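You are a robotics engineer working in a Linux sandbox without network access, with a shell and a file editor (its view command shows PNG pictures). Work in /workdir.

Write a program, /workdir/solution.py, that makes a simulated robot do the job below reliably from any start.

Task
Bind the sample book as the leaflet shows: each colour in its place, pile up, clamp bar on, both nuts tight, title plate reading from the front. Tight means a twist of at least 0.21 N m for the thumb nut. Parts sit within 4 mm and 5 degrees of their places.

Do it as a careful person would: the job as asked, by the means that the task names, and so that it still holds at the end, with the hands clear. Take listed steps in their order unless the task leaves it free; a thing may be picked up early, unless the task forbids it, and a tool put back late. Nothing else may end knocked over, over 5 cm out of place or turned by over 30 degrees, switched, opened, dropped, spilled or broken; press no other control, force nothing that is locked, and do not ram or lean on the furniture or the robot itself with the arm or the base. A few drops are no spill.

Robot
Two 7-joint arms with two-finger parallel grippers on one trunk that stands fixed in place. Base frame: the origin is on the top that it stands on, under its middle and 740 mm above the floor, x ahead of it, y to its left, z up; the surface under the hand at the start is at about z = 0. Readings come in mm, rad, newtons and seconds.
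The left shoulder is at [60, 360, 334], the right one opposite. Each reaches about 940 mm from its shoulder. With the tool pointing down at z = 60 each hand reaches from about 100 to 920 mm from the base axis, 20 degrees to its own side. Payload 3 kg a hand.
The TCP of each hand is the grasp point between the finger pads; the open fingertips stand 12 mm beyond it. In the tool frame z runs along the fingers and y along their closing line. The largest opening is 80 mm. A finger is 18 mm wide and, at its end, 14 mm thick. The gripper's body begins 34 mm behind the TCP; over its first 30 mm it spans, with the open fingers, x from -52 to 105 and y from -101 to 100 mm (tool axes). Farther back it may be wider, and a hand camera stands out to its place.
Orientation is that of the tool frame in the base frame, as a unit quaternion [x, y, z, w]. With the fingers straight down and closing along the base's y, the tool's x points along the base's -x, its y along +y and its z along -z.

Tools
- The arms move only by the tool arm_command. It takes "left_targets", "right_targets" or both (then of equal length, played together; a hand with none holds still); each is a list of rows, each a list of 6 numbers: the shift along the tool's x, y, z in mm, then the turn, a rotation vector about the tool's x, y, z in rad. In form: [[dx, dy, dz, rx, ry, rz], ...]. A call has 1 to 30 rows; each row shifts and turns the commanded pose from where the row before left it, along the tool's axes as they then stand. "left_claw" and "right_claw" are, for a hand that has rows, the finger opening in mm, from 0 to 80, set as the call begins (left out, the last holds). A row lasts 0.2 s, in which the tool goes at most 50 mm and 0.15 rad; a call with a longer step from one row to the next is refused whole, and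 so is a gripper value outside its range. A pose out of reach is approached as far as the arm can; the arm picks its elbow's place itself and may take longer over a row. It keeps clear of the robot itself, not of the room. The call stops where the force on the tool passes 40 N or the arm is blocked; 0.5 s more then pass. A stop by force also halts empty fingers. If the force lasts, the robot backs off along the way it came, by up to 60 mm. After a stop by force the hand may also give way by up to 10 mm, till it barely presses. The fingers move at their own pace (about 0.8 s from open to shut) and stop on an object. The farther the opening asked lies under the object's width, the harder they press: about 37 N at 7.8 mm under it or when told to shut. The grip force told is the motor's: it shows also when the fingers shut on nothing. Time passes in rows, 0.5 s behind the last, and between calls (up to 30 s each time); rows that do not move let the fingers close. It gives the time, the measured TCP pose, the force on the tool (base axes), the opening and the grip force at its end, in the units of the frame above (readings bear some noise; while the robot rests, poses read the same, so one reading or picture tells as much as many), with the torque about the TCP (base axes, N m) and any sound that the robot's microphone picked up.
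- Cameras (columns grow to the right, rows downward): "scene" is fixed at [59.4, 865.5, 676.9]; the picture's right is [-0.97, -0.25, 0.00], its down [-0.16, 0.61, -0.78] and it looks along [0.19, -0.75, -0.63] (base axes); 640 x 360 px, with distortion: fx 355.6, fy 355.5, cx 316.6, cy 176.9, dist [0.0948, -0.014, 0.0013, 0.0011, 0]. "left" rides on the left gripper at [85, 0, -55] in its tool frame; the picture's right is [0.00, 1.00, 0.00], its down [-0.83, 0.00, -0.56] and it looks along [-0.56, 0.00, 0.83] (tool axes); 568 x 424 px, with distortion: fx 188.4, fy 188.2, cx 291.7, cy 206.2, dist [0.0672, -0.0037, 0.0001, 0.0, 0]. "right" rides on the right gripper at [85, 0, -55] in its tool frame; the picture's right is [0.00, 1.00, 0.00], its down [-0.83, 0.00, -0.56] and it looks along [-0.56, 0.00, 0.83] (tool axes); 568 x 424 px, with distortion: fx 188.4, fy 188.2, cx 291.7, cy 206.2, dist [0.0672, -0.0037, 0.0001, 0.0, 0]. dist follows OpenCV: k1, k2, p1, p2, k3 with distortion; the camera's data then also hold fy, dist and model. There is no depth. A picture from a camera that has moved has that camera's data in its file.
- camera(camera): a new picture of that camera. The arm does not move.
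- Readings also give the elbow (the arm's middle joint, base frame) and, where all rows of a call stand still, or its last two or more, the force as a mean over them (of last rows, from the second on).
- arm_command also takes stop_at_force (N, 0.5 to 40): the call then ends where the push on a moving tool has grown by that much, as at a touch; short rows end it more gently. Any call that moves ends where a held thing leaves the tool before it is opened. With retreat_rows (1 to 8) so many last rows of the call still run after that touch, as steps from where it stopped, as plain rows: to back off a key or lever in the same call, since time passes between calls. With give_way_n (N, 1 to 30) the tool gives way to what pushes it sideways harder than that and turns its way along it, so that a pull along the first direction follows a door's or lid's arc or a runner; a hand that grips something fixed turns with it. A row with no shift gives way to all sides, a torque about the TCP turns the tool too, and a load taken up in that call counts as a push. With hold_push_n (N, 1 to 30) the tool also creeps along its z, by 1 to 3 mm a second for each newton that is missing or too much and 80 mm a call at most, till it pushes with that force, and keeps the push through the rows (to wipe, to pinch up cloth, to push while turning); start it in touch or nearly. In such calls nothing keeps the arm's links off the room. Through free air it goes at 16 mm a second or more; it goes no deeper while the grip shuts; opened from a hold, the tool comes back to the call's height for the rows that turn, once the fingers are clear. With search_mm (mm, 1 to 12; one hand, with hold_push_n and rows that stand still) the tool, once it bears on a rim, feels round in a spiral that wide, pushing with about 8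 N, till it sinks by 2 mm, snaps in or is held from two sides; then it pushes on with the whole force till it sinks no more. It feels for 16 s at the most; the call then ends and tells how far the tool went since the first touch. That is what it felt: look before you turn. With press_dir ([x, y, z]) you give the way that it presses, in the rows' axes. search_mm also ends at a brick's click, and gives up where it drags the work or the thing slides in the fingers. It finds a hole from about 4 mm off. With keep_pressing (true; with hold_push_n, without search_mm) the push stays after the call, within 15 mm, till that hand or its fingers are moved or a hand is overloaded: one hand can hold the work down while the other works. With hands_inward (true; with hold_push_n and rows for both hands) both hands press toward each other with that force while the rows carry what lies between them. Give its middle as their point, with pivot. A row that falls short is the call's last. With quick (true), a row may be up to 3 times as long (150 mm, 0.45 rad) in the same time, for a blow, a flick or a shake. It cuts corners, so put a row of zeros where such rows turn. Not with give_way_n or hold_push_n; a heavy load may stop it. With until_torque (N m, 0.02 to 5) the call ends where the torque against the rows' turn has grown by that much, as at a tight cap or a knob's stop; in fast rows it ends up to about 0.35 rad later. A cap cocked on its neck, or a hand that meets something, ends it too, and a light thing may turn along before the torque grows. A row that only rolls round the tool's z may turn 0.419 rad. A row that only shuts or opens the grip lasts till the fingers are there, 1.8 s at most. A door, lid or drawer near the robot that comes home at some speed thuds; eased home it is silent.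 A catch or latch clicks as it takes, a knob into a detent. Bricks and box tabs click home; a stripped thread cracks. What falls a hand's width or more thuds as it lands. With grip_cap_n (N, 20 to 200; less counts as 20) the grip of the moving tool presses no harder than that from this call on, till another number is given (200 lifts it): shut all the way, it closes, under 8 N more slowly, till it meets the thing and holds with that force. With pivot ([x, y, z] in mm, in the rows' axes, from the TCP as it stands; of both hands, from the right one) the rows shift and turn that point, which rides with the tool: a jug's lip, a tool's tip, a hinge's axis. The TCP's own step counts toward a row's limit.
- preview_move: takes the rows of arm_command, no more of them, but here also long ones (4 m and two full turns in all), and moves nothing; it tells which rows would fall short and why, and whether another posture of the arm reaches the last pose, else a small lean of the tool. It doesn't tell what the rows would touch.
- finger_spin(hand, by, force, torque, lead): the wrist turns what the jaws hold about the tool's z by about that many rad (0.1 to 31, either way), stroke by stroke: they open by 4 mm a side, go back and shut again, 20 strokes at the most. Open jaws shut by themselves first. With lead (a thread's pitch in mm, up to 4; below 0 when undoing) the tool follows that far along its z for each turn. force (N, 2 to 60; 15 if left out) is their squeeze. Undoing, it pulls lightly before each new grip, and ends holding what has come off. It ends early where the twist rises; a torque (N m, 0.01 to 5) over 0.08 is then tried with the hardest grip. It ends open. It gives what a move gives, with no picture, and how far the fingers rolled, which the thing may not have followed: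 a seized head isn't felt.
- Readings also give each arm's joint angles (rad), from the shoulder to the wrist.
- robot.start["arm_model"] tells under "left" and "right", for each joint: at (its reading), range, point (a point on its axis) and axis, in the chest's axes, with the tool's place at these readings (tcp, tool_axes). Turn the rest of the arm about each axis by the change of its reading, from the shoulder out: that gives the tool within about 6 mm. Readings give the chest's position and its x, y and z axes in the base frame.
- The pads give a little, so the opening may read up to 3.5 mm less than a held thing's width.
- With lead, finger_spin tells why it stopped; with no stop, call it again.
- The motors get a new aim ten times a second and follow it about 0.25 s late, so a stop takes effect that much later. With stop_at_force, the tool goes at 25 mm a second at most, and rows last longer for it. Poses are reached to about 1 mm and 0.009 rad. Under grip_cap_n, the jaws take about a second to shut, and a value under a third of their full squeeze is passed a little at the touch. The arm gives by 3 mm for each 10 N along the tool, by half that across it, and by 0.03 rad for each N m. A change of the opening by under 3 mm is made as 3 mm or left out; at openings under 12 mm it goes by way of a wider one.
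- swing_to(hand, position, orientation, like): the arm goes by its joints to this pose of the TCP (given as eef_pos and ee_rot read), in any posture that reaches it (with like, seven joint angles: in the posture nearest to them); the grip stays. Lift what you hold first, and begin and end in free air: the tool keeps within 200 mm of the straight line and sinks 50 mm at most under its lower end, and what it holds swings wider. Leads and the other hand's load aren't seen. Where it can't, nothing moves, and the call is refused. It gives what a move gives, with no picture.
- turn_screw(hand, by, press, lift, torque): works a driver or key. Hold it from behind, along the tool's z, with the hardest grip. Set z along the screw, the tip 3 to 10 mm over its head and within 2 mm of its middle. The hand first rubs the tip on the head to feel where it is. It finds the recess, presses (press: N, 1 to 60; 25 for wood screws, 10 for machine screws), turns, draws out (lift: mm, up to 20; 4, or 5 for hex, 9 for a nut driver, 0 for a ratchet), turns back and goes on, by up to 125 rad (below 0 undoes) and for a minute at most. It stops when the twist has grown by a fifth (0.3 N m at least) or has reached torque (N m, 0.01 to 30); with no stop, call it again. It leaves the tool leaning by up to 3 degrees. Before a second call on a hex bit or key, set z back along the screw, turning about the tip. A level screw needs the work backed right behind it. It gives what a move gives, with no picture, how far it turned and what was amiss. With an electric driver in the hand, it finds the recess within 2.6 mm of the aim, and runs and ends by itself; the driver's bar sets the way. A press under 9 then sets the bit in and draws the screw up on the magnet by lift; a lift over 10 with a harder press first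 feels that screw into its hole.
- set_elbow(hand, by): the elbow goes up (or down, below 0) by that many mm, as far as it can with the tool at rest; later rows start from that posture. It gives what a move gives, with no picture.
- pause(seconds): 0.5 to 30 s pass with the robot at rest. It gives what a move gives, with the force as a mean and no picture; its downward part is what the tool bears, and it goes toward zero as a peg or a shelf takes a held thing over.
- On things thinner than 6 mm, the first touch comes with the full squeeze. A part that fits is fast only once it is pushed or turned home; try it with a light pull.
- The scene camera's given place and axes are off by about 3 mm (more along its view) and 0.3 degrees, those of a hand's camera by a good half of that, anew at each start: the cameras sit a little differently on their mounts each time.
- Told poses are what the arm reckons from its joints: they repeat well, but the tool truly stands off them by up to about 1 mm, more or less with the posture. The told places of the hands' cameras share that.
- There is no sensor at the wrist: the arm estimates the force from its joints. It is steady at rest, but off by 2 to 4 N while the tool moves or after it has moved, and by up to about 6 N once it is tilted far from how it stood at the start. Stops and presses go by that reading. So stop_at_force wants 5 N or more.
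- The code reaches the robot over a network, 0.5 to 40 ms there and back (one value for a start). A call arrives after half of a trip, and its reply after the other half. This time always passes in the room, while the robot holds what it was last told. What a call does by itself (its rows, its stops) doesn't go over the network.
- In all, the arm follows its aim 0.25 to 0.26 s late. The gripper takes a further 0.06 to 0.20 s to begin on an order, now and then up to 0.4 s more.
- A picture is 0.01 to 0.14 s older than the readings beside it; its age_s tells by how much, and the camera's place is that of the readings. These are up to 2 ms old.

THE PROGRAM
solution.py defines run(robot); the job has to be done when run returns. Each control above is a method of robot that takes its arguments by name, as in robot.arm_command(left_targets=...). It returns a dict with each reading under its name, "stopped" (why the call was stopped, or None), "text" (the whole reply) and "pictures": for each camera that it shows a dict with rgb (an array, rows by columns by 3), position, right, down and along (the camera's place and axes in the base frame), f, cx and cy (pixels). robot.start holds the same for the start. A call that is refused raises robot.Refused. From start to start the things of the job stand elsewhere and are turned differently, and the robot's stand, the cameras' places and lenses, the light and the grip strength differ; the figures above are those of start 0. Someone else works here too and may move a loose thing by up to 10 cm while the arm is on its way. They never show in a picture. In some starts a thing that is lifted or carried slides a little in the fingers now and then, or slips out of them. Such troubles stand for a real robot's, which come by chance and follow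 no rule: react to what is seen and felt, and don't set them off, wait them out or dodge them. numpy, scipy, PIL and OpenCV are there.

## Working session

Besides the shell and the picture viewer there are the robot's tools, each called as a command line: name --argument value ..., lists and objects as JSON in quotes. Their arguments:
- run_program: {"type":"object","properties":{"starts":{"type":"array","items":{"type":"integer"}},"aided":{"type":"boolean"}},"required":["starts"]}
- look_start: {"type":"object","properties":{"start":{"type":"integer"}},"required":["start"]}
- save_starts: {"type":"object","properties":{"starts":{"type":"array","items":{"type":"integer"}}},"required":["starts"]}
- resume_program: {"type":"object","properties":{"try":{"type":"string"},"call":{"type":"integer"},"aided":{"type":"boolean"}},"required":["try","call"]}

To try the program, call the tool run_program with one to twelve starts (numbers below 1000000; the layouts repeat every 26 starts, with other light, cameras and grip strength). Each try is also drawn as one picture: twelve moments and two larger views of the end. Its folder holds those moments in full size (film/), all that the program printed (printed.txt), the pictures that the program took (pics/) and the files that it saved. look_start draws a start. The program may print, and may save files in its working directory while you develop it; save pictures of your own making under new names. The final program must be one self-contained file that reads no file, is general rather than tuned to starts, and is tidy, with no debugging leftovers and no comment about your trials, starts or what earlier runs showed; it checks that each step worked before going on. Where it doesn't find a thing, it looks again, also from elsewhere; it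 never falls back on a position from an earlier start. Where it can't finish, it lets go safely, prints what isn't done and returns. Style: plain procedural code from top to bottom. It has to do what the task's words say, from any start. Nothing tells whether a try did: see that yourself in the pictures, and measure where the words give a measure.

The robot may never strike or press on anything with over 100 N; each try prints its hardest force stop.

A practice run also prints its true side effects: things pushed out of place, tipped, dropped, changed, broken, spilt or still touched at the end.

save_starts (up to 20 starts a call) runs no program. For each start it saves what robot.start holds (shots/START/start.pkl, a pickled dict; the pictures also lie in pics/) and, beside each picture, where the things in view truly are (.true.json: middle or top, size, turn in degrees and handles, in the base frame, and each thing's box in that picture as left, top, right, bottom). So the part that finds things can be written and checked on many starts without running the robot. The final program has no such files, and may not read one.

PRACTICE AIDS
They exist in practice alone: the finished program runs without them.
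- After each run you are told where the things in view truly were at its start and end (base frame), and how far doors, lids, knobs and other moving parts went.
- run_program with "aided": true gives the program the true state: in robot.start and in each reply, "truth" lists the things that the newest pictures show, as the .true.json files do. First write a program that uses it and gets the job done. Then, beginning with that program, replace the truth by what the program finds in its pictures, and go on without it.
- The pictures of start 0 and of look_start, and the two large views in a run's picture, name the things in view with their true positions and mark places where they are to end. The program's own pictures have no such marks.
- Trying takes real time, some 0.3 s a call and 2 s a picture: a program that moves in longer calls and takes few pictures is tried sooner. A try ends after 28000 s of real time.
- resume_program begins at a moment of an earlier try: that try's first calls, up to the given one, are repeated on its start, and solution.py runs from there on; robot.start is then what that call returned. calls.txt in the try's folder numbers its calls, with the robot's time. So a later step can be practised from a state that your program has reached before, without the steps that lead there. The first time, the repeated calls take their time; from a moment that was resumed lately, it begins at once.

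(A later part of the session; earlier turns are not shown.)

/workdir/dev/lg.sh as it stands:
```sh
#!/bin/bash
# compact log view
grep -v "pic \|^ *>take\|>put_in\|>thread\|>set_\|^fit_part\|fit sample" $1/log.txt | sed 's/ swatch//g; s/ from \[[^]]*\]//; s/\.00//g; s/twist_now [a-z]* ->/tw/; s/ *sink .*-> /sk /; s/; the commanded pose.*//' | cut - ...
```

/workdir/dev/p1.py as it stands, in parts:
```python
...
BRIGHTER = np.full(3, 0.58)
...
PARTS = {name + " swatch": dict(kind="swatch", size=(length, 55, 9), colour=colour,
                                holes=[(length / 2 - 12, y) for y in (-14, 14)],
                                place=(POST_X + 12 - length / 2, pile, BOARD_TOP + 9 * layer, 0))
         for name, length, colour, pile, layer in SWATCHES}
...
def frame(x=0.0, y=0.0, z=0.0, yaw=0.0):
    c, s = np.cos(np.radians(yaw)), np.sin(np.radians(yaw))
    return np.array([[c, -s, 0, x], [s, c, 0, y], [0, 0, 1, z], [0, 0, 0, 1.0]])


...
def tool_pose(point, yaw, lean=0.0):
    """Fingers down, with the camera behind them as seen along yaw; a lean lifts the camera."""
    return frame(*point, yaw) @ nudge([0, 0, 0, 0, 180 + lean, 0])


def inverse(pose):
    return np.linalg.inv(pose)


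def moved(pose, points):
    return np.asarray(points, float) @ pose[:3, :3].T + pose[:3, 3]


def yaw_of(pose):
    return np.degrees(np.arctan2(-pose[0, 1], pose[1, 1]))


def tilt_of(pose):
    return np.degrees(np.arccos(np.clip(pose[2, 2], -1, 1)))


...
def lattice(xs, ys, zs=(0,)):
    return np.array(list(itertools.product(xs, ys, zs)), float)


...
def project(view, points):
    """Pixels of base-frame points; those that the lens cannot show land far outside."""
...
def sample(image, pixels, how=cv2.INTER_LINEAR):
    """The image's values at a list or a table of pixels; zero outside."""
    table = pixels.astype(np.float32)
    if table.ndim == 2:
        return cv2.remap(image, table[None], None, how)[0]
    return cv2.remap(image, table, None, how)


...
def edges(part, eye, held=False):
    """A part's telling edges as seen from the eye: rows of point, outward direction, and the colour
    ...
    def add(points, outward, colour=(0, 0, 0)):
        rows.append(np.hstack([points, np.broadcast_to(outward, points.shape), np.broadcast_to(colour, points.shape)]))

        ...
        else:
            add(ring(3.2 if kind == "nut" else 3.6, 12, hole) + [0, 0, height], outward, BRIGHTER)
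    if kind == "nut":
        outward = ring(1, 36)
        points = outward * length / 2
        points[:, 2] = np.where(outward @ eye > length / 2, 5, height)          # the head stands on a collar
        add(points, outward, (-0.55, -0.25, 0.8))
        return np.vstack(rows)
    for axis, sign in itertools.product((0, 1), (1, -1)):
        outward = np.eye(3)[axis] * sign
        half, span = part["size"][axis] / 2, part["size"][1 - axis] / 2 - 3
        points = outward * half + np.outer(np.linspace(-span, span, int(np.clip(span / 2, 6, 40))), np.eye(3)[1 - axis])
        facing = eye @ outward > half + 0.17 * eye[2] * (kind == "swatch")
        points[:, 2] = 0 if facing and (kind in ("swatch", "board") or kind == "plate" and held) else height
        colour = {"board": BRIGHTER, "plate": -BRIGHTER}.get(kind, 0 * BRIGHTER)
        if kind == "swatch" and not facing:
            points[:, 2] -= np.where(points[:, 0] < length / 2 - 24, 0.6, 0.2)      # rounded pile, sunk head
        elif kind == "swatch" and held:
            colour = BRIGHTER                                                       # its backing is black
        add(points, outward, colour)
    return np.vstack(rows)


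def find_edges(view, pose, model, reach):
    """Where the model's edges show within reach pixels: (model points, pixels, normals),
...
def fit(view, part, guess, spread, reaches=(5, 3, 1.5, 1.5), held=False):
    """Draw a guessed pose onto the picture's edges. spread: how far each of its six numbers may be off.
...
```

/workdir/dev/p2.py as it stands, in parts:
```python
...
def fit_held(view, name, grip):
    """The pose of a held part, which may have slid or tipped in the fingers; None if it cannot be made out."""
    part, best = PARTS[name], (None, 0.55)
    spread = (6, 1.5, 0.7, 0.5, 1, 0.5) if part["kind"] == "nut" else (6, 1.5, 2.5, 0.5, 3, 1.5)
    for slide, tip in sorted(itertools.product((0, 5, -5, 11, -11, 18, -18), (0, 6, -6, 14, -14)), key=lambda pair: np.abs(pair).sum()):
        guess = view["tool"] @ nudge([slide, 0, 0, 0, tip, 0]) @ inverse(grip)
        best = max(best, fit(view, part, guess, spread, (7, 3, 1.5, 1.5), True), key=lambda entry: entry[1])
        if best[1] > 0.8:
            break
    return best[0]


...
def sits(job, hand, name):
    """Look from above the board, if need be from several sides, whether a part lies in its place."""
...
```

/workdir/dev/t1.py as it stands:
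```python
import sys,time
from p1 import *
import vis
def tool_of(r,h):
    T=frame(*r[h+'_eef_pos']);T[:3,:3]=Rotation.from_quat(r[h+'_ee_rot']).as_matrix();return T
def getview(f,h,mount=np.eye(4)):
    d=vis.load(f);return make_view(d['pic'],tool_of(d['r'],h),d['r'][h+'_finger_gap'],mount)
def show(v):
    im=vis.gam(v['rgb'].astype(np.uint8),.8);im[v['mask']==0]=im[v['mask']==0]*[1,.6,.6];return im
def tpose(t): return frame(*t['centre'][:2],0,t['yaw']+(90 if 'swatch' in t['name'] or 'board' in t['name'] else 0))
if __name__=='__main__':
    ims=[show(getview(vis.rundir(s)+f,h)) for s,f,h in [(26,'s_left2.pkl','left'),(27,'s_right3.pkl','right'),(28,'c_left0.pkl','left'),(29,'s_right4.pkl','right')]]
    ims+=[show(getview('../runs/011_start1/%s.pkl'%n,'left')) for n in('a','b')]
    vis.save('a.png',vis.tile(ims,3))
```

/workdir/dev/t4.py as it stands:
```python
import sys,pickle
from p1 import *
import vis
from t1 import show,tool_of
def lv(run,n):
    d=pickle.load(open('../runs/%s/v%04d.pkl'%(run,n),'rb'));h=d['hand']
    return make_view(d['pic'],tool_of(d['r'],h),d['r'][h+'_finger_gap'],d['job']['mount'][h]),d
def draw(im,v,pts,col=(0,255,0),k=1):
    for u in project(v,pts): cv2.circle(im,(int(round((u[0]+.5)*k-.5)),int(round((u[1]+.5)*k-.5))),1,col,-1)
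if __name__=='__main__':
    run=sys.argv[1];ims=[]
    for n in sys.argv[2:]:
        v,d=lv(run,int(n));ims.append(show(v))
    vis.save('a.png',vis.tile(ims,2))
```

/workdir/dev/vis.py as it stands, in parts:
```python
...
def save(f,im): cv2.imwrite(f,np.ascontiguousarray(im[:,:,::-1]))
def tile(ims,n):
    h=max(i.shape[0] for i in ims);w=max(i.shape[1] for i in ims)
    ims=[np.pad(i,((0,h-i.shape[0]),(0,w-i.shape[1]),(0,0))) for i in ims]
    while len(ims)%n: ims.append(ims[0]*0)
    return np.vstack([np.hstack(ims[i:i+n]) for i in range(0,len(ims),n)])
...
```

resume_program --try "023_start0" --call 1143 --aided true

```text
start 0: the program ran to its end; ended at 1434 s after 34 calls; force stops 1, the hardest at 40 N; side effects: none; picture: runs/025_start0/film.png
truly, at the start (base frame, mm): grey swatch middle [432.0, -229.0, 5.0], turned 3.0 degrees; brown swatch middle [429.0, 148.0, 5.0], turned -90.0 degrees; red swatch middle [396.0, 499.0, 5.0], turned -98.0 degrees; blue swatch middle [340.0, -309.0, 5.0], turned -175.0 degrees; beige swatch middle [554.0, -339.0, 5.0], turned -152.0 degrees; orange swatch middle [467.0, 328.0, 5.0], turned -89.0 degrees; black swatch middle [440.0, 241.0, 5.0], turned -71.0 degrees; yellow swatch middle [221.0, -203.0, 5.0], turned -34.0 degrees; clamp bar middle [348.0, 398.0, 5.0], turned -6.0 degrees; title plate middle [365.0, -505.0, 7.0], turned 125.0 degrees; thumb nut middle [304.0, 232.0, 8.0], turned 94.0 degrees; thumb nut middle [225.0, -293.0, 8.0], turned 59.0 degrees; leaflet middle [629.0, -15.0, 133.0], turned -90.0 degrees; sample board middle [340.0, -15.0, 39.0], turned -90.0 degrees
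truly, at the end (base frame, mm): grey swatch middle [365.0, 27.0, 16.0], turned -90.0 degrees; brown swatch middle [363.0, -58.0, 16.0], turned -91.0 degrees; red swatch middle [376.0, 29.0, 24.0], turned -90.0 degrees; blue swatch middle [374.0, -58.0, 24.0], turned -91.0 degrees; beige swatch middle [387.0, 27.0, 33.0], turned -90.0 degrees; orange swatch middle [385.0, -58.0, 33.0], turned -91.0 degrees; green swatch middle [397.0, 27.0, 42.0], turned -90.0 degrees; purple swatch middle [395.0, -58.0, 42.0], turned -91.0 degrees; black swatch middle [408.0, 27.0, 51.0], turned -90.0 degrees; yellow swatch middle [406.0, -59.0, 51.0], turned -91.0 degrees; clamp bar middle [432.0, -16.0, 61.0], turned -91.0 degrees; title plate middle [258.0, -6.0, 20.0], turned -91.0 degrees; thumb nut middle [433.0, 41.0, 73.0], turned -10.0 degrees; thumb nut middle [431.0, -73.0, 73.0], turned 164.0 degrees
The sample book is bound.
```

```bash
cd /workdir; dev/lg.sh runs/025_start0; cat dev/feas.py | head -30
```

```text
>fit_part title plate #1144
  reach_for title plate -> (right,[0.0 0.0 17.0 y180.0 t-0.0],44)
  title_reads [364.7 -505.3 -0.9 y124.7 t0.1] -> 0.65
 take -> (right,[0.0 0.0 16.3 y179.8 t0.1])
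  fit title plate ([337.5 -36.7 96.1 y-90.3 t2.1],0.75) truth (338,-36,105) -91 0
  fit title plate ([337.9 -43.6 96.9 y-90.9 t1.4],0.65) truth (338,-36,105) -91 0
  fit title plate ([337.9 -31.1 97.0 y-90.7 t1.0],0.58) truth (338,-36,105) -91 0
  fit title plate ([337.8 -37.2 94.9 y-90.6 t4.1],0.71) truth (338,-36,105) -91 0
  fit title plate ([338.1 -36.2 100.3 y-91.1 t3.5],0.58) truth (338,-36,105) -91 0
  fit title plate ([337.7 -43.9 95.4 y-90.7 t3.4],0.77) truth (338,-36,105) -91 0
  fit title plate ([337.8 -42.9 100.3 y-90.9 t5.0],0.58) truth (338,-36,105) -91 0
  fit title plate ([337.9 -31.8 94.6 y-90.7 t4.2],0.75) truth (338,-36,105) -91 0
  fit title plate ([338.3 -30.5 100.0 y-91.3 t3.5],0.56) truth (338,-36,105) -91 0
  fit title plate ([337.9 -45.7 97.4 y-91.0 t1.0],0.67) truth (338,-36,105) -91 0
  fit title plate ([337.9 -31.9 94.7 y-90.7 t4.3],0.72) truth (338,-36,105) -91 0
  fit title plate ([337.7 -56.7 95.3 y-91.0 t5.1],0.58) truth (338,-36,105) -91 0
  fit title plate ([338.0 -49.2 98.3 y-89.3 t11.8],0.59) truth (338,-36,105) -91 0
  fit title plate ([337.5 -58.6 96.2 y-89.4 t12.2],0.58) truth (338,-36,105) -91 0
  line_up right title plate [0.0 0.0 16.3 y179.8 t0.1] -> ([-5.8 0.7 19.5 y179.5 t-3.2],[254.2 -12.2 10.1 y-91.0 t0.0])
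5.05 0.45   set_in_pocket -> True
 put_in -> [254.8 -12.6 10.6 y-90.7 t0.4]
 fit title plate ([257.4 -9.2 11.1 y-91.2 t0.7],0.50) truth (258,-6,20) -91 2
 title_reads [257.4 -9.2 11.1 y-91.2 t0.7] -> 0.02
 sits right title plate -> True
cpu 4.96
from vis import *
from scipy.spatial.transform import Rotation as Rot
import itertools
SH={'left':np.array([60,360.,334]),'right':np.array([60,-360.,334])}
def down(yaw=0.,pitch=0.):
    return Rot.from_euler('z',yaw,degrees=True).as_matrix()@np.diag([-1.,1,-1])@Rot.from_euler('y',pitch,degrees=True).as_matrix()
def boxes(g):
    B=[(-32,32,-101,101,-115,-34),(-52,-30,-20,20,-90,-50),(30,112,-20,20,-100,-50),(-50,50,-50,50,-260,-115)]
    for s in(1,-1):
        B+=[(-9,9,*sorted((s*g/2,s*(g/2+15))),-6,12),(-10,10,*sorted((s*g/2,s*(g/2+27))),-34,-6)]
    B=np.array(B,float);return B[:,::2],B[:,1::2]
def clear(p,R,g,P):
    lo,hi=boxes(g);L=(P[:,:3]-p)@R
    d=np.maximum(lo[:,None]-L,L-hi[:,None])
    return (np.linalg.norm(np.maximum(d,0),axis=2)+np.minimum(d.max(2),0)-P[:,3]).min()
def corners(p,R,g):
    lo,hi=boxes(g)
    C=np.array([np.where(m,hi,lo) for m in itertools.product([0,1],repeat=3)])
    return C@R.T+p
def outline(t,z):
    a=np.radians(t['yaw']);w,l=t['size'][:2];ex=np.array([np.cos(a),np.sin(a)]);ey=np.array([-ex[1],ex[0]])
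    if t['name']=='thumb nut': return [[*t['centre'][:2],z,14] for z in(1,)]
    return [[*(t['centre'][:2]+ex*i+ey*j),z,0] for i in np.linspace(-w/2,w/2,int(w/6)) for j in np.linspace(-l/2,l/2,int(l/6))]
def wrist(h,p,R):
    F=p-207*R[:,2];v=F-SH[h];u=v-(v@R[:,2])*R[:,2];u/=np.linalg.norm(u);W=F-88*u
    th=np.degrees(np.arctan2(*(F-SH[h])[1::-1]));yaw=np.degrees(np.arctan2(-R[0,1],R[1,1]))
    sd=1 if h=='left' else -1
    psi=((yaw-th)*sd+225)%360-225
    return W,np.linalg.norm(W-SH[h]),psi
ORDER=['grey swatch','brown swatch','red swatch','blue swatch','beige swatch','orange swatch','green swatch','purple swatch','black swatch','yellow swatch','clamp bar','thumb nutTrue','thumb nutFalse','title plate']
```

```bash
cd /workdir
ls runs/025_start0 | grep ^v; cd dev; cat > t8.py <<'E'
from t4 import *
ims=[]
for run,n,gz in [('023_start0',1158,17.0),('025_start0',int(sys.argv[1]),16.3)]:
    v,d=lv(run,n);part=PARTS['title plate']
    g=v['tool']@inverse(tool_pose((0,0,gz),180))
    p,q=fit(v,part,g,(6,1.5,2.5,.5,3,1.5),(7,3,1.5,1.5),True)
    print(np.round((inverse(g)@p)[:3,3],2),q,[t for t in d['truth'] if 'plate' in t['name']],g[:3,3])
    k=4;im=cv2.resize(show(v),None,fx=k,fy=k,interpolation=cv2.INTER_CUBIC)
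    m=edges(part,moved(inverse(g),v['pose'][:3,3]),True)
    draw(im,v,moved(g,m[:,:3]),k=k)
    f=find_edges(v,g,m,5)[0]
    for u in f[1]: cv2.circle(im,(int((u[0]+.5)*k),int((u[1]+.5)*k)),2,(255,0,0),-1)
    ims.append(im[140*k:350*k,225*k:350*k])
vis.save('a.png',vis.tile(ims,2))
E
python3 t8.py $(ls ../runs/025_start0 | grep ^v | sed -n 2p | sed 's/v0*//;s/.pkl//')
```

```text
v1147.pkl
v1159.pkl
v1175.pkl
[-0.31 -0.41  0.03] 0.6666666666666666 [{'name': 'title plate', 'centre': [339.0, -36.0, 108.0], 'size': [120.0, 24.0, 13.0], 'yaw': -92.0, 'tilt': 0, 'foot_top_z': [101.0, 115.0]}] [339.30326394 -36.90769946 101.10108798]
[-0.18 -0.91 -2.11] 0.6785714285714286 [{'name': 'title plate', 'centre': [338.0, -36.0, 105.0], 'size': [120.0, 24.0, 13.0], 'yaw': -91.0, 'tilt': 0, 'foot_top_z': [98.0, 111.0]}] [338.43785817 -36.94747434  98.30065212]
```

View /workdir/dev/a.png

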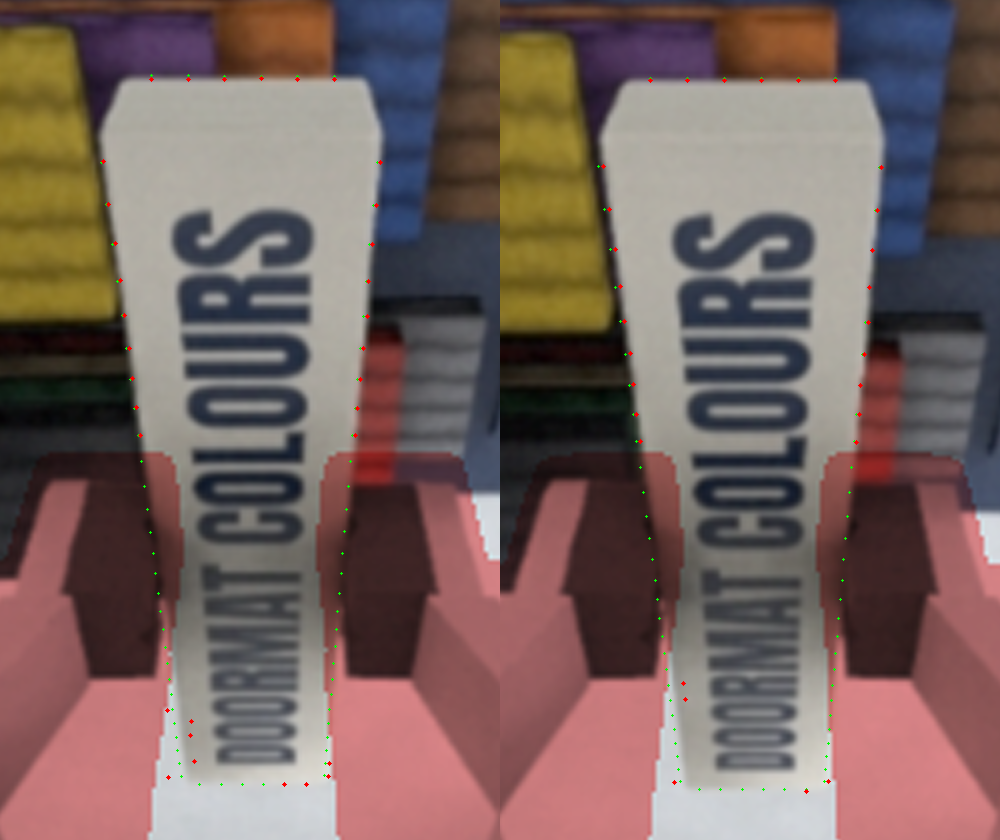

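```bash
cd /workdir/dev; python3 - <<'E'
s=open('p1.py').read()
s=s.replace('''        colour = {"board": BRIGHTER, "plate": -BRIGHTER}.get(kind, 0 * BRIGHTER)
''','''        colour = {"board": 1, "plate": 0 if held else -1}.get(kind, 0) * BRIGHTER
''')
s=s.replace('''    for axis, sign in itertools.product((0, 1), (1, -1)):
        outward = np.eye(3)[axis] * sign
''','''    if kind == "plate" and held:
        add(lattice((-52.7,), (-5, -3, -1, 1, 3, 5), (height,)), (-1, 0, 0), BRIGHTER)      # where the title begins
        add(lattice((52.7,), (-4, -3, 3, 3.5), (height,)), (1, 0, 0), BRIGHTER)              # and where it ends
    for axis, sign in itertools.product((0, 1), (1, -1)):
        outward = np.eye(3)[axis] * sign
''')
open('p1.py','w').write(s)
s=open('p2.py').read()
s=s.replace('''        best = max(best, fit(view, part, guess, spread, (7, 3, 1.5, 1.5), True), key=lambda entry: entry[1])
''','''        pose, agreed = fit(view, part, guess, spread, (7, 3, 1.5, 1.5), True)
        best = max(best, (pose, agreed - 0.1 * bool(slide or tip)), key=lambda entry: entry[1])
''')
open('p2.py','w').write(s)
E
cat > t9.py <<'E'
from t4 import *
ims=[]
for run,n,gz in [('023_start0',1158,17.0),('025_start0',1159,16.3),('025_start0',1147,0),('025_start0',1175,0)]:
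    v,d=lv(run,n);part=PARTS['title plate'];t=[t for t in d['truth'] if 'plate' in t['name']][0]
    g=v['tool']@inverse(tool_pose((0,0,gz),180)) if gz else frame(*t['centre'][:2],t['centre'][2]-6.5,t['yaw'])
    for dx in (0,3,-3):
        p,q=fit(v,part,g@frame(dx),(6,1.5,2.5,.5,3,1.5),(7,3,1.5,1.5),True)
        print(n,np.round((inverse(g)@p)[:3,3],2),round(yaw_of(p),1),round(tilt_of(p),1),round(q,2),t['centre'],t['yaw'],np.round(g[:3,3],1))
    xs,ys=np.meshgrid(np.arange(-66,66,1/8),np.arange(16,-16,-1/8))
    im=sample(v['rgb'],project(v,moved(p,np.dstack([xs,ys,0*xs+13]))),cv2.INTER_CUBIC).clip(0,255).astype(np.uint8)
    for x in (-60,-52.7,52.7,60): im[:,int((x+66)*8)]=(255,0,0)
    for y in (-12,12): im[int((16-y)*8)]=(255,0,0)
    ims.append(im)
vis.save('a.png',vis.tile(ims,1))
E
python3 t9.py
```

```text
1158 [-0.32 -0.54  0.03] -91.6 0.6 0.91 [339.0, -36.0, 108.0] -92.0 [339.3 -36.9 101.1]
1158 [ 2.19 -0.62  0.35] -91.4 1.4 0.59 [339.0, -36.0, 108.0] -92.0 [339.3 -36.9 101.1]
1158 [-3.87 -0.39 -0.67] -91.8 0.3 0.64 [339.0, -36.0, 108.0] -92.0 [339.3 -36.9 101.1]
1159 [-0.47 -0.49 -0.25] -90.9 0.5 0.73 [338.0, -36.0, 105.0] -91.0 [338.4 -36.9  98.3]
1159 [ 5.64 -0.76  0.88] -90.5 2.0 0.68 [338.0, -36.0, 105.0] -91.0 [338.4 -36.9  98.3]
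1159 [-4.17 -0.33 -1.01] -91.1 0.8 0.73 [338.0, -36.0, 105.0] -91.0 [338.4 -36.9  98.3]
1147 [-0.16  0.4  -1.04] 124.7 0.3 1.0 [365.0, -505.0, 7.0] 125.0 [ 3.65e+02 -5.05e+02  5.00e-01]
1147 [-0.15  0.4  -1.02] 124.7 0.3 1.0 [365.0, -505.0, 7.0] 125.0 [ 3.65e+02 -5.05e+02  5.00e-01]
1147 [-2.42  0.42 -1.84] 124.7 1.9 0.82 [365.0, -505.0, 7.0] 125.0 [ 3.65e+02 -5.05e+02  5.00e-01]
1175 [-0.51 -0.57 -1.29] -91.2 2.6 1.0 [258.0, -6.0, 20.0] -91.0 [258.   -6.   13.5]
1175 [-0.51 -0.57 -1.28] -91.2 2.6 1.0 [258.0, -6.0, 20.0] -91.0 [258.   -6.   13.5]
1175 [-0.52 -0.57 -1.27] -91.2 2.6 1.0 [258.0, -6.0, 20.0] -91.0 [258.   -6.   13.5]
```

View /workdir/dev/a.png

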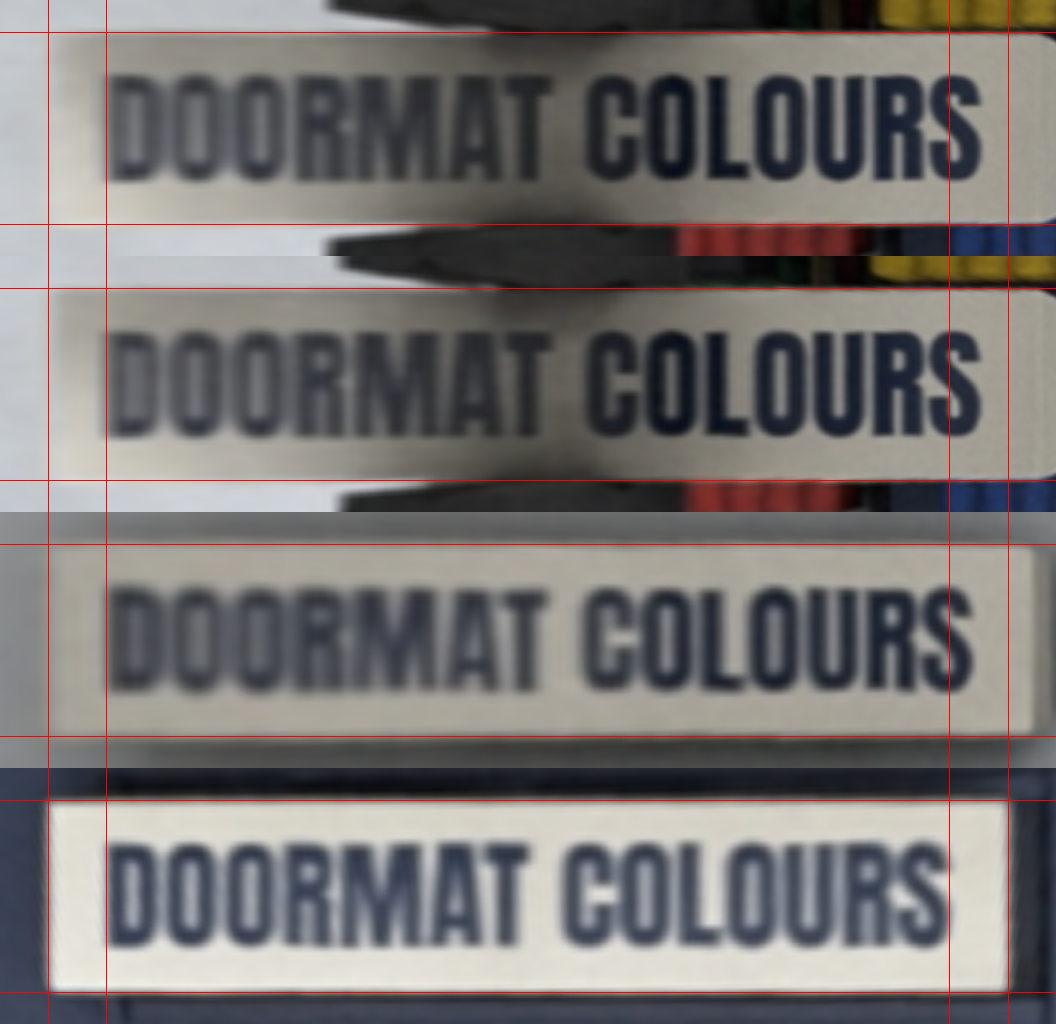

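```bash
cd /workdir; ls; ls dev runs; wc -l dev/p1.py dev/p2.py dev/dbg.py
```

```text
dev
pics
runs
shots
solution.py
start0
dev:
a.png
b.png
base0.py
base1.py
base2.py
base3.py
build.py
c32.npy
cache
cal.py
cols.pkl
cols.py
dbg.py
feas.py
l0.png
lg.sh
look1.py
m0.png
m1.png
m2.png
meas.py
meas2.py
p1.py
p2.py
reach.py
t1.py
t2.py
t3.py
t4.py
t5.py
t6.py
t7.py
t8.py
t9.py
tab.py
text.py
text2.py
vis.py
x1.py
x2.py

runs:
002_start1
004_start1
005_start1
006_start0
006_start2
007_start26
007_start27
007_start28
007_start29
007_start30
007_start31
007_start32
007_start33
007_start34
008_start35
008_start36
008_start37
008_start38
008_start39
008_start40
008_start41
008_start42
008_start43
009_start44
009_start45
009_start46
009_start47
009_start48
009_start49
009_start50
009_start51
010_start32
011_start1
012_start1
013_start1
014_start1
015_start0
016_start0
017_start0
018_start0
019_start0
020_start0
021_start0
022_start0
023_start0
024_start0
025_start0
  452 dev/p1.py
  682 dev/p2.py
   85 dev/dbg.py
 1219 total
```

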